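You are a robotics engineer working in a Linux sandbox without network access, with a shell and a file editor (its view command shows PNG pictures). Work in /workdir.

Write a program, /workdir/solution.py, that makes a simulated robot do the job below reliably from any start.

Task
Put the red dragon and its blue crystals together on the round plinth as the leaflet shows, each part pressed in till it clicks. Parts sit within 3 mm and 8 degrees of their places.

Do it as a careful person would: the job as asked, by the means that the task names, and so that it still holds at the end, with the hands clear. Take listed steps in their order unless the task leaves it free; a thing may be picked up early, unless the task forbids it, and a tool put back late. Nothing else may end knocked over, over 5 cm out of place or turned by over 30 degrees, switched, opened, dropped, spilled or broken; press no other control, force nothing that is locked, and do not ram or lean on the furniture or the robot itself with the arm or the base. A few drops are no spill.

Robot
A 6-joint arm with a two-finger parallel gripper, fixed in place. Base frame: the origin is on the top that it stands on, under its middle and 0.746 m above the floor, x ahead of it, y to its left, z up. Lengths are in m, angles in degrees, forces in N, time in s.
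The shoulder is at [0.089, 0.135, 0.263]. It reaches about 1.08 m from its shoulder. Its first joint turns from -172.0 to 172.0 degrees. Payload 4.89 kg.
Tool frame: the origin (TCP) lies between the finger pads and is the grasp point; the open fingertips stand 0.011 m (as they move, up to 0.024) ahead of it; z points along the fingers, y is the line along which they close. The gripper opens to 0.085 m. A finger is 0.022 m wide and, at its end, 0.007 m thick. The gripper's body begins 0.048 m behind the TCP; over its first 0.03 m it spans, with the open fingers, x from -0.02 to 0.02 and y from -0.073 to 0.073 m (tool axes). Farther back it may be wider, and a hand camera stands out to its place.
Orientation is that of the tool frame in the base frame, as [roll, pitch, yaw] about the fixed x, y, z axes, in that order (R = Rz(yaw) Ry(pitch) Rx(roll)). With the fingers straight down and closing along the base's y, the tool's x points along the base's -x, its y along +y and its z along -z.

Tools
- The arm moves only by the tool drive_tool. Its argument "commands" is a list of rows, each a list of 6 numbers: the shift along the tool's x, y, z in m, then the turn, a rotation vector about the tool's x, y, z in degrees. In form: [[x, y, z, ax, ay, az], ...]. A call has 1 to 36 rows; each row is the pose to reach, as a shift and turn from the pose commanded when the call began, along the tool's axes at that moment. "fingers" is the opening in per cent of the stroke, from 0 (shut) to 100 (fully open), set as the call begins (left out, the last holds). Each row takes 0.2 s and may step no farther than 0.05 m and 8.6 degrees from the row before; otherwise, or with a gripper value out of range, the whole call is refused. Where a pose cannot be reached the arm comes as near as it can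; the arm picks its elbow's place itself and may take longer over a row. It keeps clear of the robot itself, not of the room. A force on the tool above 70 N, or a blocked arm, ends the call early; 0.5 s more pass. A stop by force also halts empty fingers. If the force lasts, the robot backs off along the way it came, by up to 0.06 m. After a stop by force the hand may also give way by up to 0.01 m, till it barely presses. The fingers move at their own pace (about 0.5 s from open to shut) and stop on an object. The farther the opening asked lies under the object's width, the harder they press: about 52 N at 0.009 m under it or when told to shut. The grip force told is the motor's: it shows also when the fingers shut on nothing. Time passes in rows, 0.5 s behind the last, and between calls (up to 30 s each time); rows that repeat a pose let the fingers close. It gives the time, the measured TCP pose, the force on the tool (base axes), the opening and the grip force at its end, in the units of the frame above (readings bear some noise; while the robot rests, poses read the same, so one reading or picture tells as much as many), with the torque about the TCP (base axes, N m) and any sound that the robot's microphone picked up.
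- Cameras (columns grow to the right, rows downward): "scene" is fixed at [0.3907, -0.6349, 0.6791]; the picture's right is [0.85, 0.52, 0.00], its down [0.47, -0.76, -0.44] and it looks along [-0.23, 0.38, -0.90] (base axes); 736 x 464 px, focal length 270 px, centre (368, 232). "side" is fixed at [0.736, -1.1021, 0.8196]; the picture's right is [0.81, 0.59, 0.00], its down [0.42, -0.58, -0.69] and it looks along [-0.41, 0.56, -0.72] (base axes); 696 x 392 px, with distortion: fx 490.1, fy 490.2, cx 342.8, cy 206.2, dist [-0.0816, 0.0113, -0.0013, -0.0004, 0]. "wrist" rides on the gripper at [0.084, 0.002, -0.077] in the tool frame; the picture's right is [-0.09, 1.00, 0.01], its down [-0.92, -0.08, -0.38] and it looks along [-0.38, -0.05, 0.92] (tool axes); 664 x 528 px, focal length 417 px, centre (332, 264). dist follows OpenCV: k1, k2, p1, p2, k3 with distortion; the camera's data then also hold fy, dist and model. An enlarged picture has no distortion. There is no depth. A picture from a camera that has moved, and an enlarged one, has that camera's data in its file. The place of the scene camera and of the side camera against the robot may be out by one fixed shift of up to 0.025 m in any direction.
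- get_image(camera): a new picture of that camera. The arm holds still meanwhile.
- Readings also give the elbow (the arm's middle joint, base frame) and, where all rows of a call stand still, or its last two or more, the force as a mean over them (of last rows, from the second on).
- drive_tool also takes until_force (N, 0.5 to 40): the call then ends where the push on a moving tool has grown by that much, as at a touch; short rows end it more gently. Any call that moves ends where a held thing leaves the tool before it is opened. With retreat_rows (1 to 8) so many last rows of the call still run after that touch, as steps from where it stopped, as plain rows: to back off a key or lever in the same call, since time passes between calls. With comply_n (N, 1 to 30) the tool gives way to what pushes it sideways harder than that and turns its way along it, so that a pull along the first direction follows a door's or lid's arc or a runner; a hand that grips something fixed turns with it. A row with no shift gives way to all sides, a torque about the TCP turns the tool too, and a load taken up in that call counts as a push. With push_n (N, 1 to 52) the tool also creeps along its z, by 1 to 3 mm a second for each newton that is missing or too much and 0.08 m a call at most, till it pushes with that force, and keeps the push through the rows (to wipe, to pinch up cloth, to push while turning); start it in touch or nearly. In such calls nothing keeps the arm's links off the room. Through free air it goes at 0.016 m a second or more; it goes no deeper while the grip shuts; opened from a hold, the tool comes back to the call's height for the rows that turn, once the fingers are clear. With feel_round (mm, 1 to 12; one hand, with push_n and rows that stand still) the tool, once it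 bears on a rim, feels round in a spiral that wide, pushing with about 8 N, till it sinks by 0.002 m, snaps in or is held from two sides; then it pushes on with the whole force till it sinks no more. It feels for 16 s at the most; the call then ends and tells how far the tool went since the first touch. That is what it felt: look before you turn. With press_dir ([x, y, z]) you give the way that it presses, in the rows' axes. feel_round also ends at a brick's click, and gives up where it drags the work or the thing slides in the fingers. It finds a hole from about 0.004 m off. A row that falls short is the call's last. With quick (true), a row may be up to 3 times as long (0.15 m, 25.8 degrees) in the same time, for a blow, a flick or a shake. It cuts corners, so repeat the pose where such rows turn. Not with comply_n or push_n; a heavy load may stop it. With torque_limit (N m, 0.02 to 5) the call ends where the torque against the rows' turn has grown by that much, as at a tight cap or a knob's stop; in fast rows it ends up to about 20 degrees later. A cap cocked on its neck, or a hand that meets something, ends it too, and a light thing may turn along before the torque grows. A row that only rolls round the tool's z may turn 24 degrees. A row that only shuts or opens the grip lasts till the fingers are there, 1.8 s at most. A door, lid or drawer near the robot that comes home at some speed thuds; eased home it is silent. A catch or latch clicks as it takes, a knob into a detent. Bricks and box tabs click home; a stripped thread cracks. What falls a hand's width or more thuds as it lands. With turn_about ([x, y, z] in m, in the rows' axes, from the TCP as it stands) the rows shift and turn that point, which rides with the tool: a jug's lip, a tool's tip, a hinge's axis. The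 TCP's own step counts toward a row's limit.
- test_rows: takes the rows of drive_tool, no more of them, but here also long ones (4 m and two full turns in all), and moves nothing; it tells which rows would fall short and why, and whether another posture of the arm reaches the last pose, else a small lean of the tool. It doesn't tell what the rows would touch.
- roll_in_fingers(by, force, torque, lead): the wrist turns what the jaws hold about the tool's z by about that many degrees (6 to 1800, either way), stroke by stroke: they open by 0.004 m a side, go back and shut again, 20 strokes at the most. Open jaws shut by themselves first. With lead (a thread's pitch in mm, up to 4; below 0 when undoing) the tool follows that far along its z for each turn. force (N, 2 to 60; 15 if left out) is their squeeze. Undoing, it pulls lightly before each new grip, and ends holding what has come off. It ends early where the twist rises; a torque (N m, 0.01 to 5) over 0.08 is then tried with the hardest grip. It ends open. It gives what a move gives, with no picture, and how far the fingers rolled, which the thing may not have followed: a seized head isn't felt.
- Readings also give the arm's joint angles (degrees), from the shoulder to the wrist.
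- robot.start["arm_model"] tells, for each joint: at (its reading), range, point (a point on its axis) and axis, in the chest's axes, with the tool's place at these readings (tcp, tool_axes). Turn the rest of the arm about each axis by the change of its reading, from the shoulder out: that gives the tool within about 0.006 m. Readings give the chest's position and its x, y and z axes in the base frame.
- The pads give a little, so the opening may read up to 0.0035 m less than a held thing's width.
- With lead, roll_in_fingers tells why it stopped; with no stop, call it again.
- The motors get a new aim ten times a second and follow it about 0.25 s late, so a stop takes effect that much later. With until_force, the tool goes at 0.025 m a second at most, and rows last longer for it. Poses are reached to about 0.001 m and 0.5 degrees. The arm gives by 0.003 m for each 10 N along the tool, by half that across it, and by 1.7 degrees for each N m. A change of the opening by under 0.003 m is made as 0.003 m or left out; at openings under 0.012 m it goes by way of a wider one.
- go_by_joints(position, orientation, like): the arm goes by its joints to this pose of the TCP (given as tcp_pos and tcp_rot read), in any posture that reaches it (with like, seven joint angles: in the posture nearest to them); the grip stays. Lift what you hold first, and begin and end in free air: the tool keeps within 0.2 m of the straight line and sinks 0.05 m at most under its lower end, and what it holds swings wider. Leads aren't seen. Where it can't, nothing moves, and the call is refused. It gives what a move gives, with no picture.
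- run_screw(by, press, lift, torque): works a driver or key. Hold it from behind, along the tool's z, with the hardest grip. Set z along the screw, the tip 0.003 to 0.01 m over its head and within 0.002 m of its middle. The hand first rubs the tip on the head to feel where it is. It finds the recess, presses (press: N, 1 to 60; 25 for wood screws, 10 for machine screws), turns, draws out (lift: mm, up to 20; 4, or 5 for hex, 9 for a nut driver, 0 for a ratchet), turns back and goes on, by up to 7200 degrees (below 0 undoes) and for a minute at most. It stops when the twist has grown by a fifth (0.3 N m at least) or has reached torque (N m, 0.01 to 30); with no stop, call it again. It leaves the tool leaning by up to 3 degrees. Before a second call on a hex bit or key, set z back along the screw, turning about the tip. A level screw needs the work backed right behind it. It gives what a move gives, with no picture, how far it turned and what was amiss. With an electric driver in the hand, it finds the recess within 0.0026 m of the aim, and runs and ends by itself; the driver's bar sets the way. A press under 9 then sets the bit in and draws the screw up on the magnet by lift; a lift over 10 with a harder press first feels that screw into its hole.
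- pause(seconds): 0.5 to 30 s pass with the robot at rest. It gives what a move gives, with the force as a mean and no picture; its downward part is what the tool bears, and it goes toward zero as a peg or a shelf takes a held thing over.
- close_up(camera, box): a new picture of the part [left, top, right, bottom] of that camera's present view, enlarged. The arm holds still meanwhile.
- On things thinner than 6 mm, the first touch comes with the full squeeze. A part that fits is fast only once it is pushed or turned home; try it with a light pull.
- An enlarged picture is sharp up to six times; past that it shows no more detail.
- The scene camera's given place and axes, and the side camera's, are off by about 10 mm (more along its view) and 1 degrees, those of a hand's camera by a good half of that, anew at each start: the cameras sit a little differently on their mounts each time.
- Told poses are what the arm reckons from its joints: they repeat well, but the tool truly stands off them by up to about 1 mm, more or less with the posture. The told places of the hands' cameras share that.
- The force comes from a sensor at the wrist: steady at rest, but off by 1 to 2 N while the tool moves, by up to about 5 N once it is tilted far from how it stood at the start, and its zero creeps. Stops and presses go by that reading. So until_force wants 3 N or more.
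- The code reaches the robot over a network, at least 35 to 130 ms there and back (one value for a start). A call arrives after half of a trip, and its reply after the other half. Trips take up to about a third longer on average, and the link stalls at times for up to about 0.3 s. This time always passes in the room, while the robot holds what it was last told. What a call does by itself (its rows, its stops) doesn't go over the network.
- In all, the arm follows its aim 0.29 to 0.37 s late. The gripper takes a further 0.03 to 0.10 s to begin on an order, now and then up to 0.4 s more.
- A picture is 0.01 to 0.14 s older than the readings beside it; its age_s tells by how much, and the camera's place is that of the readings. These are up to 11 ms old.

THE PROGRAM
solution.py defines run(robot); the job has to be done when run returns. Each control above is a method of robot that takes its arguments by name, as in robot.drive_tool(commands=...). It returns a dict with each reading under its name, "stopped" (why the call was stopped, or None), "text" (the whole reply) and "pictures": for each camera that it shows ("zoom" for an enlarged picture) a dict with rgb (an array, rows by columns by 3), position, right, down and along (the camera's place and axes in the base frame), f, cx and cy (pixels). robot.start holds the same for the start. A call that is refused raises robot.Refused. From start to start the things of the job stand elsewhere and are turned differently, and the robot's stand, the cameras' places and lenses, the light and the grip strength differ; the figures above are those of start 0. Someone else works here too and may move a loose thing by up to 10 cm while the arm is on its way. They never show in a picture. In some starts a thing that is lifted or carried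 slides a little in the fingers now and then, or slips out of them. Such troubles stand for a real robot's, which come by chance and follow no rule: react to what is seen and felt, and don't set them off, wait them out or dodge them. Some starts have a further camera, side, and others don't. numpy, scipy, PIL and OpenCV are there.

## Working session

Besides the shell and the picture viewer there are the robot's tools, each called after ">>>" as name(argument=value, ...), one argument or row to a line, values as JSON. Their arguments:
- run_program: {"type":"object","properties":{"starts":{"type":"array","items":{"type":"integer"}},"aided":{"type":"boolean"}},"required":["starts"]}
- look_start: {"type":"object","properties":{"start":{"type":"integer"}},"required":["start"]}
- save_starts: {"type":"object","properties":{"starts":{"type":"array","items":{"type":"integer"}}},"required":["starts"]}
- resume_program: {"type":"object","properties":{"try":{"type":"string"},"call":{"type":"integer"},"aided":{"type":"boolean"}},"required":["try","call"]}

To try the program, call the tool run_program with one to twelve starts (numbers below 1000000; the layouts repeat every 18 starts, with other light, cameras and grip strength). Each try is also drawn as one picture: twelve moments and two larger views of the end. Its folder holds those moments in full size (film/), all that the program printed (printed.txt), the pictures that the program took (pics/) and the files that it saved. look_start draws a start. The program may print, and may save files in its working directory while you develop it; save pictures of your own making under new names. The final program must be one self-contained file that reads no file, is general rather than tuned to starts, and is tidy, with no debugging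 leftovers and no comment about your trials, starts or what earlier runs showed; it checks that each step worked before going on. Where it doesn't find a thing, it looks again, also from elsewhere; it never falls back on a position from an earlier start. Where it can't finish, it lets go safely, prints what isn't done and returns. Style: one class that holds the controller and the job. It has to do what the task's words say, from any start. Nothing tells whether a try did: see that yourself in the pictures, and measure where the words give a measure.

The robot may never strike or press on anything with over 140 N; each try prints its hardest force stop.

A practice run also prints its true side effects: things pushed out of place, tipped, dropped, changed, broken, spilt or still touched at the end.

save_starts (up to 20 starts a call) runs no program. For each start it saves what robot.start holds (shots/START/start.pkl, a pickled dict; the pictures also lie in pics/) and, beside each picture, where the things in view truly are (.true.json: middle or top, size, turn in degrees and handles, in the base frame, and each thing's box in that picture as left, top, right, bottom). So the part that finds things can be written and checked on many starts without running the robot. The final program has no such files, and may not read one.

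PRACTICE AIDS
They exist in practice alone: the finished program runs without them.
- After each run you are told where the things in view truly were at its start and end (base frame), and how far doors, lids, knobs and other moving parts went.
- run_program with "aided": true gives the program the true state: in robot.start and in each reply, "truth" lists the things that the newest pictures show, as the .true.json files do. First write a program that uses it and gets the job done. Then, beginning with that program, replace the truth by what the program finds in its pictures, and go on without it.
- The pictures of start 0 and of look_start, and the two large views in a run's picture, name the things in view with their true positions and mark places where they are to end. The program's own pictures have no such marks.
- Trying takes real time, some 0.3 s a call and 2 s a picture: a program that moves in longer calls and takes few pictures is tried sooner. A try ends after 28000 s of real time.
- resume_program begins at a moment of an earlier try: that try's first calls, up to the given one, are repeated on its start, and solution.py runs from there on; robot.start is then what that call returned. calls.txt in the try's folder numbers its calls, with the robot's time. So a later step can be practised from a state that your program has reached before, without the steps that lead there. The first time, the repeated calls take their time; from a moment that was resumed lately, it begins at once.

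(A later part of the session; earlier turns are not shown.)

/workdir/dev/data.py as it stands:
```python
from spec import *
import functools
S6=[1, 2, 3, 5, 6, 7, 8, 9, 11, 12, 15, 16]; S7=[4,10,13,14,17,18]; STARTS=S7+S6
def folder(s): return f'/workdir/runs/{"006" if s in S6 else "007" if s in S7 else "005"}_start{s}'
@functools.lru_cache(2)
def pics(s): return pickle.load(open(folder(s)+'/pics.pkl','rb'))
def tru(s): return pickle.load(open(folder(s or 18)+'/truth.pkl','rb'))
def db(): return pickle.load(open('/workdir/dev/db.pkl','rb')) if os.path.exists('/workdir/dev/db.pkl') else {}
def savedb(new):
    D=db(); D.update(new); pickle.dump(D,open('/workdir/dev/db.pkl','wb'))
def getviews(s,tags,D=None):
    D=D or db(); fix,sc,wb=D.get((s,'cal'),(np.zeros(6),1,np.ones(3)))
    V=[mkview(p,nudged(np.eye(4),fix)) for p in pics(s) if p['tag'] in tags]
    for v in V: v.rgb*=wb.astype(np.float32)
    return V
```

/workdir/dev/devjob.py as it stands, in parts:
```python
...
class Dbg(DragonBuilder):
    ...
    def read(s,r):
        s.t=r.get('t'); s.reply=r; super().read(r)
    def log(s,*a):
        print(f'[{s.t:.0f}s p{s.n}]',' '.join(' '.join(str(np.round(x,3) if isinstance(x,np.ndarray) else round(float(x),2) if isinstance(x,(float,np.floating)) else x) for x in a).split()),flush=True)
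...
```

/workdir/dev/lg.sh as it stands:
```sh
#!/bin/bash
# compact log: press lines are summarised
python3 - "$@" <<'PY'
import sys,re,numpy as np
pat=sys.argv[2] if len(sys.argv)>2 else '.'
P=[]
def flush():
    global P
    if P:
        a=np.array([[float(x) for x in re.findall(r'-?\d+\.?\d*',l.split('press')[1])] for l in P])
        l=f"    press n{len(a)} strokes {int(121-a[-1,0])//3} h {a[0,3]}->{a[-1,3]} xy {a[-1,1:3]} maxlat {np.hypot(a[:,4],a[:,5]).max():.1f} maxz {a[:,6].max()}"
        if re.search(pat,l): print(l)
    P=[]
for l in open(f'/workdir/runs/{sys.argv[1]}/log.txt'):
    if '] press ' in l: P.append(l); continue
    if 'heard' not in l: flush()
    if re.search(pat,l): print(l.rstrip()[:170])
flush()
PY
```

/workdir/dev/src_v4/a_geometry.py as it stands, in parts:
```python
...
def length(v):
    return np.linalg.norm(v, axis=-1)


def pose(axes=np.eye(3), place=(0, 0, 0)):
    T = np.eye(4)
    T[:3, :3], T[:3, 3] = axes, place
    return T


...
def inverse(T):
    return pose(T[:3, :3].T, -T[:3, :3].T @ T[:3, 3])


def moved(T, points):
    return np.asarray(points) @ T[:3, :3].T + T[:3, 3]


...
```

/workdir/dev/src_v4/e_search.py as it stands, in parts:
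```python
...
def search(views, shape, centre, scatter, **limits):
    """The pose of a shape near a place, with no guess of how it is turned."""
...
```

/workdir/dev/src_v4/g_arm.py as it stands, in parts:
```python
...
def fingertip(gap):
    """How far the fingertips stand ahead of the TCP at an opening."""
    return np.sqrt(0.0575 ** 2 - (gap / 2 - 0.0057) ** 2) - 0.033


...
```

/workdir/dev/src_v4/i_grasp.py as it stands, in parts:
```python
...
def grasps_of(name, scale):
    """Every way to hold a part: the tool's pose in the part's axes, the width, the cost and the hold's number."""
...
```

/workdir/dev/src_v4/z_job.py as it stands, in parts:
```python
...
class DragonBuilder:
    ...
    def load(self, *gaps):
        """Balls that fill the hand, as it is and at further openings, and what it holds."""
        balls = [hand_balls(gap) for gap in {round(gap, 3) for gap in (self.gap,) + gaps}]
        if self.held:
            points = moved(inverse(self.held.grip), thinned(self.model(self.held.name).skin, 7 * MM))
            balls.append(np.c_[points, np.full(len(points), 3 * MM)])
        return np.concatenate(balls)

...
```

```bash
cd /workdir && for s in 14 16 17 9; do echo == $s; dev/lg.sh 036_start$s 'SETBACK|stopped|TRUE|pop|checkpoint' | cut -c1-150; done
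```

```text
== 14
[131s p27] === checkpoint crystal call 84
[184s p33] TRUE crystal cluster [ 0.216 -0.229 0.006] -> [ 0.322 -0.451 0.019] -180.0 0
[231s p39] TRUE crystal cluster [ 0.322 -0.451 0.019] -> [ 0.246 -0.506 0.039] -167.0 0
[234s p41] === checkpoint body call 157
[292s p47] TRUE dragon body [ 0.243 -0.883 0.021] -> [ 0.216 -0.272 0.021] -92.0 99
[349s p53] TRUE dragon body [ 0.216 -0.272 0.021] -> [ 0.198 -0.553 0.052] 103.0 0
[393s p59] === checkpoint tail call 274
[476s p67] TRUE dragon tail [ 0.407 -0.798 0.017] -> [ 0.349 -0.759 0.052] -86.0 3
[540s p75] TRUE dragon tail [ 0.349 -0.759 0.052] -> [ 0.136 -0.551 0.103] 100.0 0
[543s p77] === checkpoint right wing call 381
[606s p83] TRUE dragon wing [ 0.116 -0.329 0.062] -> [ 0.211 -0.614 0.126] 100.0 0
[610s p85] === checkpoint left wing call 434
[678s p91] TRUE dragon wing [ 0.211 -0.614 0.126] -> [ 0.184 -0.493 0.126] 104.0 0
[682s p93] === checkpoint neck call 491
[736s p99] TRUE dragon neck [ 0.076 -0.541 0.006] -> [ 0.098 -0.676 0.006] 178.0 95
[761s p103] stopped stopped in row 1: the force on the tool passed its limit at 85 N (the readings are from after the stop); the c [-3.0, -4.4, 3.1]
[766s p103] SETBACK the fingers didn't get hold of the neck
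[769s p103] TRUE dragon neck [ 0.098 -0.676 0.006] -> [ 0.175 -0.707 0.007] -30.0 80
[850s p115] TRUE dragon neck [ 0.175 -0.707 0.007] -> [ 0.321 -0.745 0.036] 95.0 0
[916s p121] TRUE dragon neck [ 0.321 -0.745 0.036] -> [ 0.231 -0.546 0.103] 103.0 0
[921s p123] === checkpoint head call 659
[1006s p131] TRUE dragon head [ 0.356 -0.609 0.006] -> [ 0.276 -0.367 0.033] -86.0 2
[1063s p137] TRUE dragon head [ 0.276 -0.367 0.033] -> [ 0.248 -0.542 0.144] 103.0 0
== 16
[134s p26] === checkpoint crystal call 83
[155s p29] TRUE crystal cluster [ 0.315 -0.499 0.001] -> [ 0.287 -0.589 0.001] 155.0 89
[155s p30] SETBACK the crystal isn't where it was
[233s p42] TRUE crystal cluster [ 0.287 -0.589 0.001] -> [ 0.293 -0.487 0.015] -90.0 0
[287s p48] TRUE crystal cluster [ 0.293 -0.487 0.015] -> [ 0.086 -0.529 0.035] -34.0 0
[293s p50] === checkpoint body call 197
[342s p56] TRUE dragon body [ 0.044 -0.772 0.016] -> [ 0.294 -0.59 0.016] 133.0 99
[393s p62] TRUE dragon body [ 0.294 -0.59 0.016] -> [ 0.156 -0.531 0.049] -124.0 0
[429s p68] === checkpoint tail call 298
[497s p74] TRUE dragon tail [ 0.24 -0.67 0.012] -> [ 0.199 -0.58 0.103] -126.0 0
[536s p80] === checkpoint right wing call 375
[597s p86] TRUE dragon wing [ 0.113 -0.299 0.059] -> [ 0.192 -0.478 0.126] -125.0 0
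[602s p88] === checkpoint left wing call 424
[673s p94] TRUE dragon wing [ 0.192 -0.478 0.126] -> [ 0.121 -0.585 0.126] -122.0 0
[677s p96] === checkpoint neck call 485
[759s p102] TRUE dragon neck [ 0.283 -0.398 0.001] -> [ 0.324 -0.717 0.032] 4.0 0
[824s p108] TRUE dragon neck [ 0.324 -0.717 0.032] -> [ 0.127 -0.512 0.102] -125.0 0
[829s p110] === checkpoint head call 597
[893s p116] TRUE dragon head [ 0.372 -0.528 0. ] -> [ 0.28 -0.337 0.029] -84.0 1
[956s p122] TRUE dragon head [ 0.28 -0.337 0.029] -> [ 0.112 -0.502 0.144] -124.0 0
== 17
[148s p29] === checkpoint crystal call 93
[170s p32] TRUE crystal cluster [-0.003 -0.433 0.005] -> [-0.016 -0.524 0.005] -161.0 89
[170s p33] SETBACK the crystal isn't where it was
[250s p45] TRUE crystal cluster [-0.016 -0.524 0.005] -> [ 0.124 -0.503 0.019] -90.0 0
[316s p51] TRUE crystal cluster [ 0.124 -0.503 0.019] -> [ 0.239 -0.709 0.039] 59.0 0
[320s p53] === checkpoint body call 211
[374s p59] TRUE dragon body [ 0.166 -0.859 0.02 ] -> [ 0.124 -0.505 0.02 ] -47.0 99
[428s p65] TRUE dragon body [ 0.124 -0.505 0.02 ] -> [ 0.238 -0.641 0.052] -31.0 0
[472s p71] === checkpoint tail call 323
[555s p79] TRUE dragon tail [ 0.326 -0.887 0.016] -> [ 0.346 -0.4 0.016] -179.0 84
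[641s p91] TRUE dragon tail [ 0.346 -0.4 0.016] -> [ 0.284 -0.597 0.105] -33.0 0
[687s p97] === checkpoint right wing call 482
[749s p103] TRUE dragon wing [ 0.11 -0.343 0.062] -> [ 0.185 -0.608 0.127] -32.0 0
[753s p105] === checkpoint left wing call 529
[820s p111] TRUE dragon wing [ 0.185 -0.608 0.127] -> [ 0.292 -0.673 0.127] -29.0 0
[825s p113] === checkpoint neck call 578
[900s p119] TRUE dragon neck [ 0.039 -0.561 0.005] -> [ 0.25 -0.788 0.036] -3.0 0
[965s p125] TRUE dragon neck [ 0.25 -0.788 0.036] -> [ 0.221 -0.669 0.104] -31.0 0
[970s p127] === checkpoint head call 686
[1041s p133] TRUE dragon head [ 0.244 -0.501 0.005] -> [ 0.251 -0.772 0.033] 177.0 0
[1098s p139] TRUE dragon head [ 0.251 -0.772 0.033] -> [ 0.212 -0.684 0.145] -31.0 1
== 9
[134s p26] === checkpoint crystal call 80
[154s p29] TRUE crystal cluster [ 0.263 -0.28 0.005] -> [ 0.357 -0.255 0.005] 93.0 89
[162s p30] SETBACK the fingers didn't get hold of the crystal
[244s p42] TRUE crystal cluster [ 0.357 -0.255 0.005] -> [ 0.18 -0.473 0.041] -14.0 0
[251s p44] === checkpoint body call 158
[311s p50] TRUE dragon body [ 0.276 -0.877 0.021] -> [ 0.35 -0.432 0.033] -90.0 0
[366s p56] TRUE dragon body [ 0.35 -0.432 0.033] -> [ 0.202 -0.542 0.054] 165.0 0
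[369s p58] === checkpoint tail call 243
[396s p62] stopped stopped in row 3: the held thing left the tool; the commanded pose is now the measured one [-1.1, -0.7, -1.5]
[401s p62] SETBACK the fingers didn't get hold of the tail
[404s p62] TRUE dragon tail [ 0.371 -0.533 0.008] -> [ 0.364 -0.53 0.017] 143.0 84
[462s p68] TRUE dragon tail [ 0.364 -0.53 0.017] -> [ 0.168 -0.602 0.112] 163.0 0
[500s p72] heard: pop [-1.2, -7.4, 15.7]
[515s p74] === checkpoint right wing call 342
[544s p78] SETBACK the right wing slipped out of the fingers
[544s p78] stopped stopped in row 1: the held thing left the tool; the commanded pose is now the measured one [-1.4, 0.0, -0.8]
[546s p78] SETBACK the arm was stopped on its way
[549s p78] TRUE dragon wing [ 0.12 -0.297 0.066] -> [ 0.176 -0.8 0.011] 56.0 102
[637s p93] TRUE dragon wing [ 0.176 -0.8 0.011] -> [ 0.294 -0.685 0.015] 7.0 67
[701s p99] TRUE dragon wing [ 0.12 -0.297 0.066] -> [ 0.386 -0.717 0.066] -176.0 2
[767s p105] TRUE dragon wing [ 0.386 -0.717 0.066] -> [ 0.266 -0.561 0.136] 162.0 0
[771s p107] === checkpoint left wing call 517
[853s p113] TRUE dragon wing [ 0.12 -0.297 0.066] -> [ 0.136 -0.526 0.136] 167.0 0
[858s p115] === checkpoint neck call 580
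[930s p121] TRUE dragon neck [ 0.063 -0.527 0.005] -> [ 0.308 -0.336 0.038] -175.0 0
[983s p127] TRUE dragon neck [ 0.308 -0.336 0.038] -> [ 0.211 -0.507 0.111] 166.0 0
[987s p129] === checkpoint head call 674
[1046s p135] TRUE dragon head [ 0.421 -0.61 0.005] -> [ 0.332 -0.704 0.035] -176.0 1
[1111s p141] TRUE dragon head [ 0.332 -0.704 0.035] -> [ 0.216 -0.489 0.155] 165.0 0
```

```bash
cd /workdir && dev/lg.sh 036_start15 | sed -n '/checkpoint tail/,$p' | head -40; echo ======; dev/lg.sh 036_start14 | sed -n '/checkpoint neck/,/checkpoint head/p' | head -40; echo =====; sed -n '/checkpoint tail/,$p' runs/036_start13/log.txt | head -60; cat dev/t15.py
```

```text
[521s p86] === checkpoint tail call 379
[532s p89] locate tail 0.86 [0. 0.125] up [ 0.96 -0.26 0.1 ]
[532s p89] plan tail 9.26 ['plinth', 'plinth'] () 0
[544s p89] grasp 51 z [-0.81 -0.3 -0.5 ] tilt 41.0
[544s p90] pregrasp 0.78 [ 0.4 -0.4 0.2]
[548s p90] gripped 9.9 8.93 [-0.7 0.3 -0.9]
[550s p91] in hand 0.8 [ 1.7 -0.7 -0. ] [-0.1 0.2 2.3] gap 9.9
[550s p91] stopped stopped in row 5: the held thing left the tool; the commanded pose is now the measured one [-0.6, 0.1, -1.3]
[550s p91] heard: thud [-0.6, 0.1, -1.3]
[552s p91] SETBACK the tail slipped out of the fingers
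[552s p91] heard: thud [0.2, -0.4, 0.1]
[555s p91] TRUE dragon tail [ 0.366 -0.757 0.015] -> [-0.084 -0.752 -0.725] -48.0 84
[622s p107] SETBACK the tail wasn't found
[697s p123] SETBACK the tail wasn't found
[772s p139] SETBACK the tail wasn't found
[848s p155] SETBACK the tail wasn't found
[921s p171] SETBACK the tail wasn't found
[994s p187] SETBACK the tail wasn't found
Stopped: the tail wasn't found. Not mounted: tail, right wing, left wing, neck, head.
======
[682s p93] === checkpoint neck call 491
[686s p94] plinth check 0.62 doubted []
[696s p96] locate neck 0.93 [0. 0.618] up [ 0.99 0.17 -0.03]
[696s p96] plan neck 23.68 ['table', 'right rack', 'plinth'] () 0
[706s p96] grasp 3 z [-1. -0. 0.] tilt 10.0
[706s p97] pregrasp 0.94 [-0.4 0.2 0.2]
[710s p97] gripped 19.6 19.05 [-0.7 -0.1 0.9]
[713s p98] in hand 0.92 [-0.4 2.9 0.5] [ 4. -0. 1.4] gap 19.6
[719s p98] carried to table 15.77 up [ 0.99 -0.08 -0.09] tilt 6.0
[721s p99] in hand 0.86 [ 0. 0.4 -0. ] [ 0.3 -0.1 0.5] gap 19.6
    press n5 strokes 0 h -0.2->-0.2 xy [-1.  0.] maxlat 3.1 maxz -0.1
[736s p99] TRUE dragon neck [ 0.076 -0.541 0.006] -> [ 0.098 -0.676 0.006] 178.0 95
[736s p100] plinth check 0.54 doubted []
[742s p102] locate neck 0.92 [0. 0.417] up [ 0.99 -0.07 -0.09]
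[742s p102] plan neck 15.76 ['left rack', 'plinth'] () 0
[758s p102] grasp 3 z [-0.97 0.07 -0.25] tilt 20.0
[758s p103] pregrasp 0.9 [0.3 0.3 0.1]
[761s p103] stopped stopped in row 1: the force on the tool passed its limit at 85 N (the readings are from after the stop); the c [-3.0, -4.4, 3.1]
[762s p103] gripped 0.0 19.05 [-3. -4.4 3.1]
[766s p103] SETBACK the fingers didn't get hold of the neck
[769s p103] TRUE dragon neck [ 0.098 -0.676 0.006] -> [ 0.175 -0.707 0.007] -30.0 80
[769s p104] plinth check 0.52 doubted []
[774s p106] locate neck 0.22 [0.001 0.537] up [ 0.99 -0.07 -0.09]
[792s p110] try neck 0.83 [ 0.174 -0.709 0.009] 77 0.02 0.02
[800s p112] locate neck 0.92 [0. 0.899] up [0.16 0.97 0.18]
[800s p112] plan neck 10.37 ['right rack', 'plinth'] () 0
[811s p112] grasp 2 z [ 0. -0.5 -0.87] tilt 50.0
[811s p113] pregrasp 0.92 [-0.2 -0.2 -0.9]
[815s p113] gripped 20.0 19.99 [-1.4 -3.7 -2.7]
[819s p114] in hand 0.85 [-0.1 -0.1 0.3] [ 0.6 -0. 0.2] gap 20.0
[828s p114] carried to right rack 4.58 up [0. 0. 1.] tilt 30.0
[829s p115] in hand 0.8 [-0.5 0.3 0.2] [-0.9 0.2 -0.8] gap 20.0
[829s p115] aim 0.64 [1.1 0.2 0.4] -0.0
    press n7 strokes 0 h 1.3->1.3 xy [-0.2  0.6] maxlat 4.8 maxz 8.0
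[850s p115] TRUE dragon neck [ 0.175 -0.707 0.007] -> [ 0.321 -0.745 0.036] 95.0 0
[850s p116] plinth check 0.69 doubted []
[856s p118] locate neck 0.96 [0.001 0.559] up [0. 0. 1.]
[856s p118] plan neck 0.37 ['plinth'] () 0
[869s p118] grasp 0 z [ 0. 0.26 -0.97] tilt 15.0
[869s p119] pregrasp 0.98 [-0.2 -0.5 0.2]
=====
[394s p59] === checkpoint tail call 273
[404s p62] locate tail 0.78 [0.001 0.523] up [ 0.96 -0.26 0.1 ]
[404s p62] plan tail 13.66 ['left rack', 'plinth'] () 0
[421s p62] grasp 50 z [-0.95 -0.17 -0.25] tilt 26.0
[421s p63] pregrasp 0.0 [0. 0. 0.]
[425s p63] gripped 11.5 9.19 [ 0.2 0.8 -0.2]
[427s p64] in hand 0.0 [0. 0. 0.] [0. 0. 0.] gap 11.5
[438s p64] carried to left rack 10.44 up [0. 0. 1.] tilt 75.0
[439s p65] in hand 0.73 [ 0.6 1.3 -1.3] [1.6 1.8 2.1] gap 11.5
[439s p65] aim 0.92 [-0.1 0.2 -0.2] 0.03
[443s p65] press 121 [0.5 0.2 9.8] [-0.2 -0.6 0.6]
[444s p65] press 121 [0.4 0.4 9.8] [1.6 1.1 2.6]
[445s p65] press 121 [0.5 0.4 9.7] [0. 0.1 2.6]
[446s p65] press 121 [0.6 0.3 9.7] [0.4 0.1 2.3]
[446s p65] press 121 [0.6 0.5 9.6] [0.1 0.7 4.5]
[448s p65] press 118 [0.8 0.4 9.5] [0.2 0.7 4.6]
[449s p65] press 115 [0.8 0.4 9.5] [2. 4.3 5.8]
[450s p65] press 112 [0.9 0.4 9.5] [-0.4 -0.3 3.4]
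[451s p65] press 112 [1. 0.5 9.3] [-0.2 0.2 5.3]
[452s p65] press 109 [0.9 0.6 9.2] [ 1.4 -1.2 3.3]
[453s p65] press 109 [1. 0.5 9. ] [0.2 0.2 5.1]
[454s p65] press 109 [1. 0.4 8.9] [1.7 1.4 5.7]
[456s p65] press 106 [1.1 0.5 8.8] [1.9 4.1 8. ]
[457s p65] press 103 [1.1 0.5 8.8] [1.3 3.8 6.4]
[458s p65] press 100 [2.1 0.7 8.2] [0.4 3.3 6.4]
[459s p65] press 100 [2.4 0.7 8. ] [-0.5 0.2 4.5]
[460s p65] press 100 [2.6 0.8 7.3] [0. 1. 6.5]
[461s p65] press 100 [2.9 0.9 7. ] [1.4 1.7 7.5]
[462s p65] press 97 [2.8 1.4 6.6] [ 1.8 -0.2 7.5]
[464s p65] press 94 [2.8 1.2 6.6] [2.7 0.5 5.9]
[464s p65] press 94 [2.6 1.4 6.4] [2.5 2.1 7.8]
[466s p65] press 91 [2.6 1.5 6.3] [3.8 5.5 8.7]
[467s p65] press 88 [2.6 1.4 6.2] [2.2 4.3 8.3]
[468s p65] press 85 [3.3 1.6 5.4] [1.2 3.8 7.2]
[470s p65] press 82 [4.3 1.4 4.6] [2.5 0.1 7.3]
[471s p65] press 79 [4.7 1.4 4.3] [ 3.1 -3.8 5.9]
[472s p65] press 79 [4.7 1.4 4.3] [ 3.5 -2.1 6.8]
[473s p65] press 76 [5. 1.9 3.5] [ 5.1 -1. 7. ]
[474s p65] press 73 [5.1 2. 3.2] [ 5.5 -0.3 8.2]
[476s p65] press 70 [5.1 1.8 3.2] [7.6 4.9 9.7]
[477s p65] press 67 [5.1 1.6 3.4] [5.3 4.6 8.6]
[478s p65] press 64 [5.8 1.3 2.9] [4.4 3.7 8. ]
[480s p65] press 61 [7.1 1.4 2.5] [ 1.7 -0.2 5.4]
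[486s p65] heard: thud, thud, thud [-1.7, -0.5, 0.4]
[490s p65] TRUE dragon tail [ 0.162 -0.91 0.019] -> [ 0.522 -0.263 -0.72 ] 4.0 84
[490s p66] plinth check 0.77 doubted []
[498s p68] locate tail 0.19 [ 0.047 58.412] up [0.19 0.79 0.58]
[570s p84] SETBACK the tail wasn't found
[639s p100] SETBACK the tail wasn't found
[712s p116] SETBACK the tail wasn't found
[782s p132] SETBACK the tail wasn't found
[850s p148] SETBACK the tail wasn't found
[918s p164] SETBACK the tail wasn't found
Stopped: the tail wasn't found. Not mounted: tail, right wing, left wing, neck, head.
from devjob import *
# usage: folder scale n n ...   (n negative: no overlay)
f=sys.argv[1]; ims=[]
for n in map(int,sys.argv[3:]):
    v=loadview(f,abs(n)); d=offline(v.state)
    things={k:T for k,T in d.poses.items() if k!='stand'}
    if d.held: things[d.held.name]=v.tool@inverse(d.held.grip)
    if n>0 and things: ims.append(overlay(v,[(joined([d.model(k).mesh for k in things],list(things.values())),np.eye(4))]))
    else: ims.append(v.rgb.clip(0,255).astype(np.uint8))
mont(ims,min(len(ims),3 if len(ims)!=4 else 2),'/workdir/v/a.png',float(sys.argv[2]))
```

```bash
cd /workdir/dev && python3 t15.py 036_start13 0.8 62 63 64 65 && cp ../v/a.png ../v/b.png && python3 t15.py 036_start15 0.8 89 90 91 && cp ../v/a.png ../v/c.png && python3 t15.py 036_start14 0.8 97 98 103
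```

```text
(no output)
```

View /workdir/v/b.png

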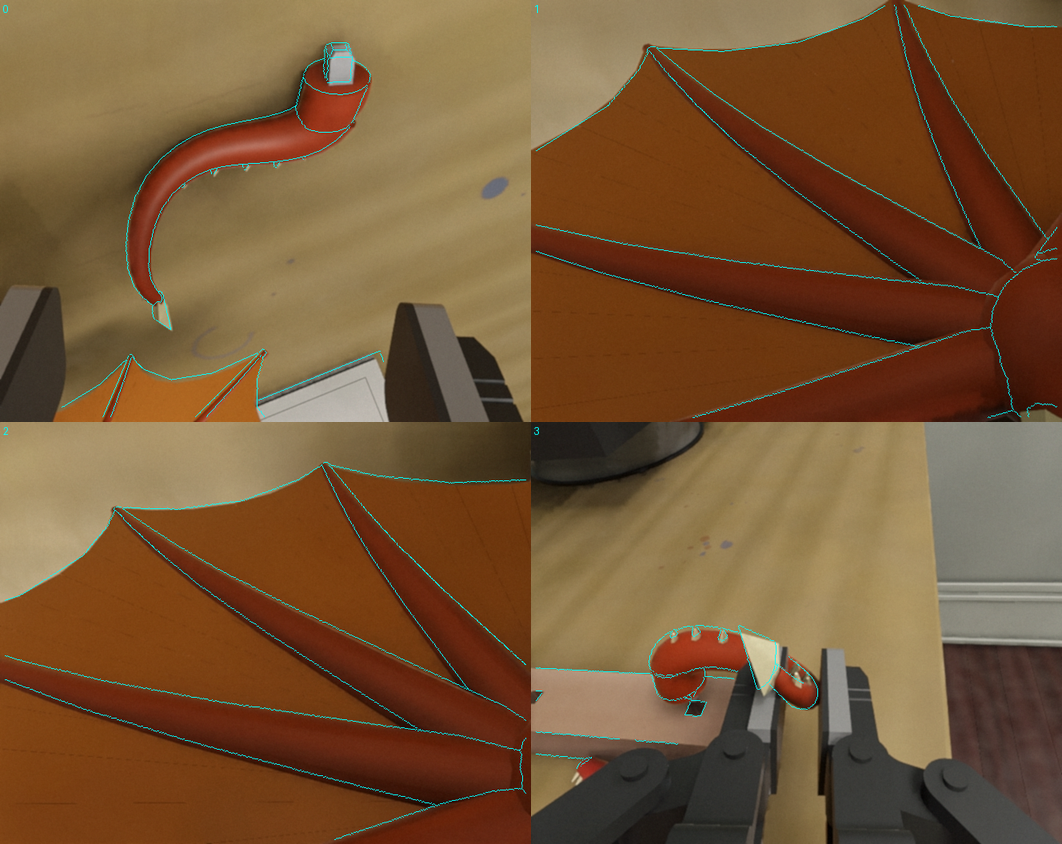

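View /workdir/v/c.png

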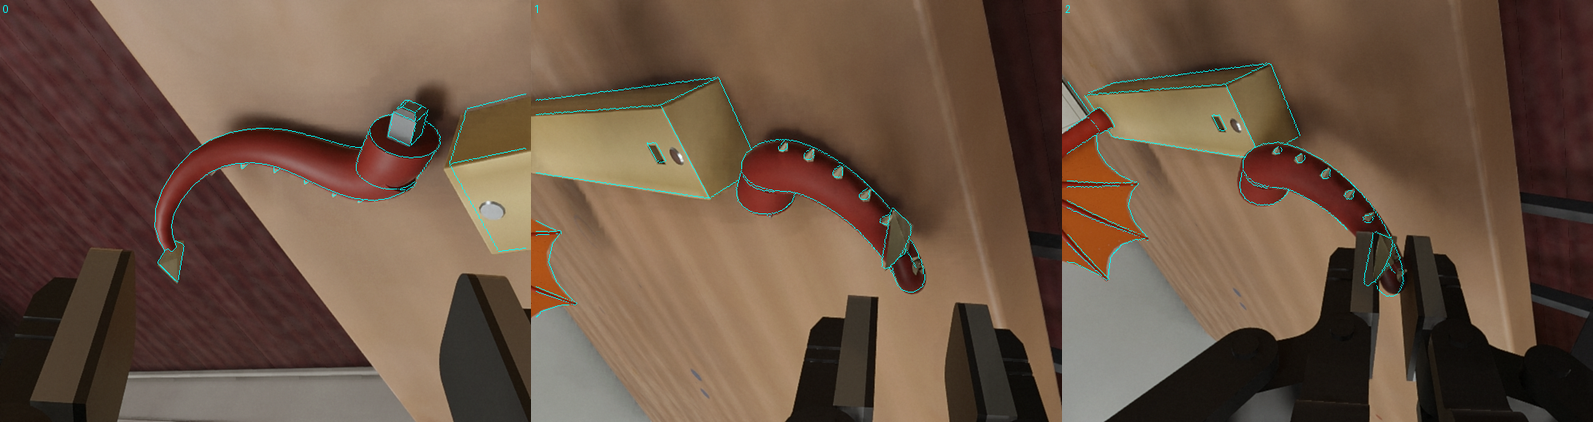

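View /workdir/v/a.png

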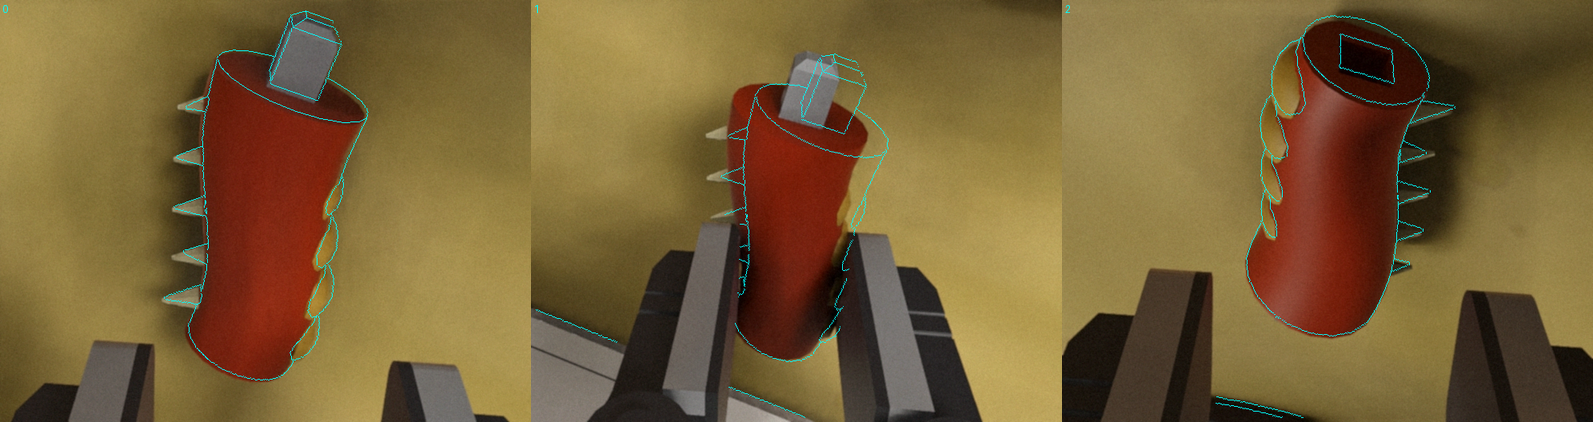

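```bash
cd /workdir/dev && cat > st.py <<'EOF'
from devjob import *
import re
# per grasp: part hold depth aside ... outcome
rows=[]
for f in sorted(glob.glob('/workdir/runs/*/log.txt')):
    run=f.split('/')[-2]
    if int(run[:3])<int(sys.argv[2]) : continue
    L=open(f).read().split('\n')
    idx=[i for i,l in enumerate(L) if re.search(r'\] grasp \d',l)]
    for a,b in zip(idx,idx[1:]+[len(L)]):
        seg=L[a:b]
        m=re.match(r'\[(\d+)s p(\d+)\] grasp (\d+) .* tilt ([\d.]+)',seg[0]); 
        if not m: continue
        n=int(m[2]); hold=int(m[3])
        name=[re.search(r'plan (.*?) [\d.inf]+ ',l)[1] for l in L[:a] if '] plan ' in l][-1]
        if sys.argv[1] not in name: continue
        end=[i for i,l in enumerate(seg) if 'plinth check' in l or '] locate' in l or ' try ' in l or '] plan' in l]
        seg2=seg[:end[0]] if end else seg
        d=a_=np.nan
        try:
            st=pickle.load(open(f'/workdir/runs/{run}/views/{n+2:03d}.pkl','rb'))['state']
            g=st['held'].grasp if st['held'] else None
            if g is None and int(run[:3])>=36:
                st=pickle.load(open(f'/workdir/runs/{run}/views/{n+1:03d}.pkl','rb'))['state']; G=grasps_of(name,st['scale']); k=st['failures'][name][-1]; g=Record(pose=G.pose[k],width=G.width[k])
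            p=moved(inverse(g.pose),np.multiply(HOLDS[name][hold][0],st['scale']*MM)); d=(fingertip(g.width)-p[2])/MM; a_=abs(p[0])/MM
        except Exception as e: pass
        out=[]
        for l in seg2:
            if 'gripped' in l: out.append('g%+.1f'%(float(l.split()[3])-float(l.split()[4])))
            if 'in hand' in l:
                x=[float(v) for v in re.findall(r'-?\d+\.?\d*',l.split('in hand')[1])]; out.append('t%d'%length(np.array(x[4:7])))
            if 'carried to' in l: out.append('>'+l.split('carried to ')[1].split()[0][:2]+l.split()[-1][:-2])
            if 'SETBACK' in l: out.append('!'+l.split('SETBACK')[1][-22:])
            if 'heard' in l: out.append(l.split('heard: ')[1].split(' [')[0])
            if 'limit' in l: out.append('FORCE')
            if '] press' in l:
                x=[float(v) for v in re.findall(r'-?\d+\.?\d*',l.split('press')[1])]
                s='s%dh%.0f'%((121-x[0])//3,x[3])
                if out and re.match(r's\d',out[-1]): out[-1]=s
                else: out.append(s)
        rows.append((hold,f'{name[:5]} {run[:3]}_{run[9:]:3} hold {hold:2} d{d:4.1f} a{a_:2.0f} tilt {m[4][:-2]:2} '+' '.join(out)))
for r in sorted(rows): print(r[1][:170])
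EOF
python3 st.py tail 15
```

```text
tail 021_1   hold  0 d nan anan tilt 15 g+0.2 s40h0 snap s40h-2
tail 021_2   hold  0 d 8.0 a 0 tilt 7  g+0.1 t0 >pl1 t0 s40h-2 snap s40h-3
tail 021_4   hold  0 d nan anan tilt 45 g+0.3 s40h1 snap s40h1
tail 021_7   hold  0 d nan anan tilt 15 g+0.1 s40h-2 snap s40h-1
tail 029_1   hold  0 d nan anan tilt 15 g+0.2 s40h-2 snap s40h-2
tail 030_0   hold  0 d 9.0 a 0 tilt 6  g+0.3 t1 >pl44 t0 s1h-1 snap s1h-2
tail 030_0   hold  0 d 9.0 a 0 tilt 6  g+0.3 t1 >pl44 t4 t0 ! the tail in this grip
tail 030_10  hold  0 d nan anan tilt 15 g+0.4 s0h1 snap s0h-0
tail 030_11  hold  0 d nan anan tilt 14 g+0.2 s0h-0 snap s0h-2
tail 030_12  hold  0 d nan anan tilt 15 g+0.5 s0h1 snap s0h-0
tail 030_13  hold  0 d nan anan tilt 15 g+0.2 s0h1 snap s0h-0
tail 030_9   hold  0 d nan anan tilt 14 g+0.2 s0h1 snap s0h-2
tail 036_14  hold  0 d 7.0 a 4 tilt 3  g-0.0 t0 >pl0 t4 t0 >pl2 t0 s0h1 snap s0h-0
tail 036_16  hold  0 d13.0 a 0 tilt 15 g+0.4 s0h1 snap s0h-0
tail 036_17  hold  0 d 9.0 a 0 tilt 15 g+0.5 s0h1 snap s0h-2
tail 036_9   hold  0 d13.0 a 0 tilt 15 g+0.3 s0h-3 snap s0h-4 pop snap
tail 021_1   hold  4 d 3.0 a 4 tilt 37 g-0.5 t11 >ta14 t1 s40h0
tail 029_1   hold  4 d 5.0 a 6 tilt 37 g-0.5 t10 >ta8 t1 s40h-0
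tail 030_9   hold  4 d 7.0 a 4 tilt 36 g-0.6 t13 >ta41 t0 s0h-0
tail 030_9   hold  4 d 7.0 a 4 tilt 37 g-0.6 t11 >ta11 t1 s0h-1
tail 030_9   hold  4 d 7.0 a 4 tilt 37 g-0.6 t12 >ta42 t4 t1 >ta38 t0 s0h-0
tail 030_9   hold  4 d 7.0 a 4 tilt 37 g-0.6 t12 >ta43 t0 s0h-1
tail 030_9   hold  4 d 7.0 a 4 tilt 39 g-0.6 t19 >ta50 t1 s0h-0
tail 036_9   hold  4 d 7.0 a 4 tilt 40 g-20.9 !t get hold of the tail
tail 030_11  hold 11 d 2.0 a 8 tilt 35 g+0.0 t8 ! the tail in this grip
tail 030_11  hold 11 d 2.0 a 8 tilt 36 g+0.0 t21 ! the tail in this grip
tail 030_11  hold 11 d 2.0 a 8 tilt 36 g+0.0 t23 ! the tail in this grip
tail 030_11  hold 11 d 2.0 a 8 tilt 36 g+0.3 t12 ! the tail in this grip
tail 030_11  hold 11 d 2.0 a 8 tilt 37 g+0.0 t13 ! the tail in this grip
tail 021_7   hold 25 d 8.0 a 0 tilt 16 g+1.2 t3 >pl42 t5 s40h-1
tail 030_10  hold 25 d 9.0 a 0 tilt 14 g+1.2 t1 thud !ped out of the fingers
tail 021_7   hold 41 d 4.5 a 0 tilt 64 g+2.7 t6 thud !ped out of the fingers
tail 036_17  hold 45 d 5.0 a 6 tilt 52 g+0.3 t3 >pl45 t0 s1h0
tail 036_9   hold 45 d 7.0 a 4 tilt 52 g+0.4 t7 >pl42 t0 s0h-0
tail 021_3   hold 46 d 5.0 a 6 tilt 43 g+1.5 t1 !ped out of the fingers
tail 030_10  hold 46 d 9.0 a 0 tilt 43 g+3.2 t4 thud !ped out of the fingers
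tail 030_9   hold 46 d 5.0 a 6 tilt 37 g+2.2 t1 >pl59 t3 s0h1
tail 036_14  hold 46 d 9.0 a 0 tilt 43 g+0.4 t2 >le69 t35 t0 >ri55 t0 s0h2
tail 021_2   hold 47 d 5.0 a 6 tilt 29 g+2.3 t1 >le68 t1 !ped out of the fingers
tail 030_0   hold 47 d 2.0 a 8 tilt 27 g+0.5 t46 >le57 !ped out of the fingers
tail 030_10  hold 47 d13.0 a 0 tilt 26 g+3.5 t3 >pl79 t0 s0h1
tail 030_11  hold 47 d 7.0 a 4 tilt 22 g+2.5 t3 >pl66 t4 t0 >pl64 t0 s0h1
tail 021_3   hold 49 d 4.5 a 0 tilt 11 g+3.6 t2 thud !ped out of the fingers
tail 030_0   hold 50 d 9.0 a 0 tilt 26 g+2.8 t3 >le76 t0 s4h-5
tail 030_11  hold 50 d 9.0 a 0 tilt 12 g+3.1 t4 >ta35 t0 s0h0
tail 030_12  hold 50 d 9.0 a 0 tilt 27 g+2.8 t2 >ta29 t6 t1 >ta34 t0 s0h-0
tail 030_13  hold 50 d13.0 a 0 tilt 27 g+4.0 t36 >le75 t7 t0 >le70 t0 s20h2
tail 036_13  hold 50 d13.0 a 0 tilt 26 g+2.3 t0 >le75 t3 s20h2 thud, thud, thud
tail 036_17  hold 50 d 9.0 a 0 tilt 26 g+1.8 t3 >le75 t9 t0 >le77 t0 s0h-5
tail 036_15  hold 51 d 9.0 a 0 tilt 41 g+1.0 t2 thud !ped out of the fingers thud ! the tail wasn't found ! the tail wasn't found ! the tail wasn't found ! the tail wasn'
tail 021_1   hold 52 d 8.0 a 0 tilt 55 g+1.7 t0 >pl34 t0 s37h-2
tail 029_1   hold 52 d 9.0 a 0 tilt 54 g+1.2 t0 >pl34 t0 s40h-2
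tail 029_1   hold 52 d 9.0 a 0 tilt 54 g+1.7 t1 >pl34 t0 s40h0
tail 030_9   hold 52 d13.0 a 0 tilt 62 g+2.2 t3 >ri20 t0 s0h-4
tail 021_2   hold 53 d 8.0 a 0 tilt 51 g+0.9 t7 >ri37 t0 s40h-2
tail 021_4   hold 53 d 8.0 a 0 tilt 51 g+0.9 t23 >pl44 t2 s40h1
tail 030_0   hold 53 d13.0 a 0 tilt 50 g+1.7 t4 >ri39 t0 s40h4
tail 030_12  hold 53 d13.0 a 0 tilt 51 g+1.6 t3 >pl39 t0 s0h0
tail 030_13  hold 53 d13.0 a 0 tilt 51 g+1.4 t5 >pl38 t0 s0h1
tail 036_16  hold 53 d 7.0 a 4 tilt 52 g-0.4 t1 >pl52 t0 s0h0
tail 030_11  hold 54 d 5.0 a 6 tilt 24 g-0.1 t4 >ta69 t0 s0h2
```

```bash
cd /workdir/dev && python3 st.py neck 15; python3 st.py head 15; python3 st.py body 15 | grep -v "hold  0"; python3 st.py crystal 15 | grep -v "snap"
```

```text
neck 021_1   hold  0 d13.0 a 0 tilt 15 g+0.8 t0 >pl15 t0 s41h-2 snap s41h-2
neck 021_2   hold  0 d13.0 a 0 tilt 0  g+1.0 t0 >pl0 t0 s40h-2 snap s40h-4
neck 021_4   hold  0 d 5.0 a 6 tilt 47 g-0.1 t2 >pl60 t0 s39h-3 snap s39h-3
neck 021_7   hold  0 d13.0 a 0 tilt 0  g+0.7 t1 >pl1 t0 s40h-3 snap s40h-1
neck 029_1   hold  0 d13.0 a 0 tilt 15 g+0.8 t0 >pl15 t0 s40h-0 snap s40h-3
neck 030_11  hold  0 d13.0 a 0 tilt 0  g+0.9 t2 >pl2 t0 s0h1 snap s0h0
neck 030_12  hold  0 d13.0 a 0 tilt 0  g+0.5 t1 >pl1 t3 s2h0 snap s2h-0
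neck 036_14  hold  0 d13.0 a 0 tilt 15 g+0.9 t0 >pl15 t0 s0h0 snap s0h-0
neck 036_16  hold  0 d13.0 a 0 tilt 0  g+0.9 t0 >pl0 t0 s0h1 snap s0h-0
neck 036_17  hold  0 d13.0 a 0 tilt 0  g+1.1 t1 >pl2 t0 s0h-0 snap s0h-1
neck 036_9   hold  0 d13.0 a 0 tilt 0  g+0.9 t0 >pl0 t0 s0h1 snap s0h0
neck 021_2   hold  1 d 2.0 a 8 tilt 35 g-3.0 t1 >le60 t0 s40h-0
neck 021_4   hold  1 d 2.0 a 8 tilt 35 g-2.3 t3 !ped out of the fingers
neck 030_11  hold  1 d 2.0 a 8 tilt 35 g-3.1 t1 >le60 t0 s4h2
neck 030_12  hold  1 d 2.0 a 8 tilt 47 g-3.8 t1 >ri45 t3 s2h0
neck 036_16  hold  1 d 2.0 a 8 tilt 47 g-2.9 t1 >ri44 t0 s9h0
neck 036_17  hold  1 d 5.0 a 6 tilt 65 g-3.3 t1 >ri30 t0 s4h1
neck 036_9   hold  1 d 2.0 a 8 tilt 35 g-3.5 t1 >le60 t0 s1h2
neck 021_4   hold  2 d 5.0 a 6 tilt 28 g-0.2 t0 >ta28 t10 s40h0
neck 036_14  hold  2 d 5.0 a 6 tilt 50 g+0.0 t0 >ri30 t1 s0h1
neck 021_1   hold  3 d 2.0 a 0 tilt 20 g+1.6 t5 >le76 t0 s40h0
neck 021_7   hold  3 d 2.0 a 0 tilt 21 g+1.9 t0 >le76 t28 t30 >le60 t0 s40h-1
neck 029_1   hold  3 d 2.0 a 0 tilt 20 g+1.6 t4 >le75 t0 s40h1
neck 036_14  hold  3 d 2.0 a 8 tilt 10 g+0.6 t4 >ta6 t0 s0h-0
neck 036_14  hold  3 d 3.0 a 4 tilt 20 FORCE g-19.1 !t get hold of the neck
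head 021_1   hold  0 d 8.0 a 0 tilt 13 g-0.3 t0 >pl15 t0 s40h1 snap s40h0
head 021_2   hold  0 d 8.0 a 0 tilt 2  g-0.5 t1 >pl2 t0 snap s40h-1
head 021_4   hold  0 d 8.0 a 0 tilt 1  g-0.7 t1 >pl2 t0 snap s40h0
head 021_7   hold  0 d 8.0 a 0 tilt 1  g-0.4 t1 >pl2 t2 snap s40h1
head 029_1   hold  0 d 9.0 a 0 tilt 14 g-0.3 t0 >pl15 t0 t0 >pl16 t1 s40h-2 snap s40h-3
head 030_11  hold  0 d 9.0 a 0 tilt 1  g-0.2 t1 >pl1 t3 s2h4 snap s2h-0
head 030_12  hold  0 d 9.0 a 0 tilt 2  g-0.4 t30 >pl26 t0 s0h-2
head 030_12  hold  0 d13.0 a 0 tilt 18 g-0.9 t1 >pl15 t0 s0h4 snap s0h0
head 036_14  hold  0 d 9.0 a 0 tilt 1  g-0.3 t0 >pl0 t0 s0h3 snap s0h-0
head 036_16  hold  0 d 9.0 a 0 tilt 1  g-0.9 t0 >pl1 t0 s2h3 snap s2h-0
head 036_17  hold  0 d 9.0 a 0 tilt 0  g-0.9 t1 >pl2 t0 s0h3 snap s0h-0
head 036_9   hold  0 d 9.0 a 0 tilt 1  g-0.3 t0 >pl1 t0 s2h3 snap s2h0
head 021_4   hold 15 d 8.0 a 0 tilt 42 g+1.6 t8 >le41 t0 s40h-1
head 021_2   hold 16 d 8.0 a 0 tilt 32 g+1.0 t7 >ri49 t0 s40h-1
head 021_7   hold 16 d 5.0 a 6 tilt 48 g+1.2 t6 >le49 t0 s40h0
head 030_12  hold 16 d 9.0 a 0 tilt 32 g+1.3 t6 >ri46 t0 s5h2
head 036_17  hold 16 d 9.0 a 0 tilt 32 g+1.0 t5 >ri49 t0 s0h0
head 021_1   hold 17 d 4.5 a 0 tilt 16 g+1.3 t17 >le53 t0 s40h-0
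head 030_11  hold 17 d 9.0 a 0 tilt 31 g+1.7 t7 >le56 t0 s0h1
head 036_14  hold 17 d 9.0 a 0 tilt 31 g+1.5 t10 >le55 t8 t0 >le49 t0 s17h1
head 036_16  hold 17 d 9.0 a 0 tilt 31 g+1.6 t7 >le56 t0 s0h0
head 036_9   hold 17 d 9.0 a 0 tilt 31 g+1.5 t17 >ri50 t1 s0h0
head 021_1   hold 18 d 5.0 a 6 tilt 39 g+1.8 t50 >ta52 t0 s40h0
head 029_1   hold 18 d 9.0 a 0 tilt 39 g+2.0 t4 >le72 t0 s40h-0
body 021_1   hold  1 d 4.5 a 0 tilt 39 g-2.1 t1 >ta59 t0 s40h-1
body 021_2   hold  1 d 4.5 a 0 tilt 54 g-1.9 t2 >ta46 t0 s40h-1
body 021_3   hold  1 d 4.5 a 0 tilt 54 g-1.7 t0 >ta46 t0 s40h-1
body 021_4   hold  1 d 4.5 a 0 tilt 39 g-2.0 t1 >ta60 t0 s40h-0
body 021_7   hold  1 d 4.5 a 0 tilt 54 g-2.0 t0 >pl46 t0 s40h0
body 021_8   hold  1 d 4.5 a 0 tilt 39 g-2.3 t1 thud !ped out of the fingers ! the body wasn't found ! the body wasn't found ! the body wasn't found ! the body wasn't fou
body 030_0   hold  1 d 6.5 a 0 tilt 53 g-1.9 t1 >ta46 t3 s0h-0
body 030_11  hold  1 d 5.0 a 6 tilt 39 g-2.1 t0 >pl60 t0 s0h1
body 030_12  hold  1 d 6.5 a 0 tilt 54 g-2.2 t1 >ta46 t0 s0h-1
body 030_13  hold  1 d 5.0 a 6 tilt 24 g-2.2 t0 >ta76 t0 s0h-0
body 030_13  hold  1 d 6.5 a 0 tilt 54 g-2.2 t1 !was stopped on its way
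body 030_13  hold  1 d 6.5 a 0 tilt 54 g-2.2 t1 !was stopped on its way
body 030_9   hold  1 d 5.0 a 6 tilt 39 g-2.4 t0 >ta60 t1 s0h-0
body 036_13  hold  1 d 5.0 a 6 tilt 54 g-2.2 t1 >ta46 t0 s0h0
body 036_14  hold  1 d 4.5 a 0 tilt 54 g-2.2 t1 >pl45 t0 s0h1
body 036_15  hold  1 d 5.0 a 6 tilt 54 g-1.9 t1 >pl45 t4 t0 >pl50 t0 s0h1
body 036_15  hold  1 d 5.0 a 6 tilt 54 g-2.3 t1 !ped out of the fingers
body 036_16  hold  1 d 3.0 a 4 tilt 39 g-2.4 t0 >pl61 t0 s0h1
body 036_17  hold  1 d 4.5 a 0 tilt 54 g-1.9 t0 >pl46 t2 s0h1
body 036_9   hold  1 d 3.0 a 4 tilt 39 g-2.3 t0 >ta60 t0 s0h-0
body 021_3   hold  2 d13.0 a 0 tilt 31 g-0.1 t0 >ta31 t3 s41h-0
body 021_7   hold  2 d13.0 a 0 tilt 17 g-0.2 t0 >ta17 t0 s40h-0
body 030_10  hold  2 d13.0 a 0 tilt 17 g-0.1 t0 !ped out of the fingers
body 030_11  hold  2 d13.0 a 0 tilt 17 g-0.3 t0 >ta17 t0 s0h-0
body 030_12  hold  2 d13.0 a 0 tilt 17 g-0.3 t0 >ta17 t0 s0h0
body 030_13  hold  2 d13.0 a 0 tilt 17 g-0.4 t0 >ta17 t0 s0h0
body 036_13  hold  2 d13.0 a 0 tilt 17 g+0.1 t0 >ta17 t0 s0h0
body 036_14  hold  2 d13.0 a 0 tilt 17 g-0.2 t0 >ta17 t0 s0h1
body 036_15  hold  2 d13.0 a 0 tilt 18 g-0.0 t0 >ta17 t0 s0h0
body 036_15  hold  2 d13.0 a 0 tilt 9  g-0.0 t0 >ta8 t0 s0h0
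body 036_16  hold  2 d13.0 a 0 tilt 9  g-0.0 t0 >ta9 t0 s0h0
body 036_17  hold  2 d13.0 a 0 tilt 9  g-0.2 t0 >ta9 t0 s0h1
cryst 030_10  hold  0 d 6.5 a 0 tilt 1  g-0.1 t0 >ta1 t0 s0h-1
cryst 021_8   hold  1 d 4.5 a 0 tilt 30 g-0.2 t0 >ta60 t0 s40h-0
cryst 030_10  hold  1 d 5.0 a 6 tilt 59 g-0.1 t0 >ta30 t1 s0h0
cryst 036_15  hold  1 d 7.0 a 4 tilt 59 !tal isn't where it was
cryst 021_8   hold  2 d 4.5 a 0 tilt 1  g-0.2 t0 >ta0 t0 s40h0
cryst 021_4   hold  3 d 3.0 a 4 tilt 59 g+0.1 t0 >ta30 t0 s40h-0
cryst 021_8   hold  3 d nan anan tilt 29 !tal isn't where it was
cryst 030_0   hold  3 d 7.0 a 4 tilt 60 g+0.3 t0 >ta30 t0 s0h0
cryst 030_9   hold  3 d nan anan tilt 45 !tal isn't where it was
cryst 036_14  hold  3 d 3.0 a 4 tilt 44 g-0.1 t0 >ta45 t1 s0h0
cryst 036_16  hold  3 d 4.5 a 0 tilt 30 g+0.4 t0 >ta60 t0 s0h-0
cryst 036_16  hold  3 d 7.0 a 4 tilt 59 !tal isn't where it was
cryst 036_17  hold  3 d 2.0 a 0 tilt 30 g+0.0 t0 >ta60 t0 s0h-1
cryst 036_15  hold  4 d 5.0 a 6 tilt 59 g+1.1 t1 >ta30 t5 t0 >ta29 t0 s0h-0
cryst 036_9   hold  4 d 5.0 a 6 tilt 45 g-10.7 !et hold of the crystal
cryst 021_2   hold  8 d 3.0 a 4 tilt 18 g+0.3 t15 >ta25 t1 s40h0
cryst 021_3   hold  8 d 2.0 a 8 tilt 31 g+0.9 t0 >pl60 t0 s40h0
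cryst 021_3   hold  8 d nan anan tilt 18 !tal isn't where it was
cryst 021_3   hold  8 d nan anan tilt 18 !tal isn't where it was
cryst 021_3   hold  8 d nan anan tilt 19 !tal isn't where it was
cryst 021_3   hold  8 d nan anan tilt 19 !tal isn't where it was
cryst 036_13  hold 10 d 2.0 a 8 tilt 41 g+0.5 t20 >pl67 t1 s0h0
cryst 030_12  hold 12 d 2.0 a 8 tilt 35 g+0.4 t8 >ta64 t1 s0h-0
cryst 036_17  hold 13 d 5.0 a 6 tilt 30 !tal isn't where it was
```

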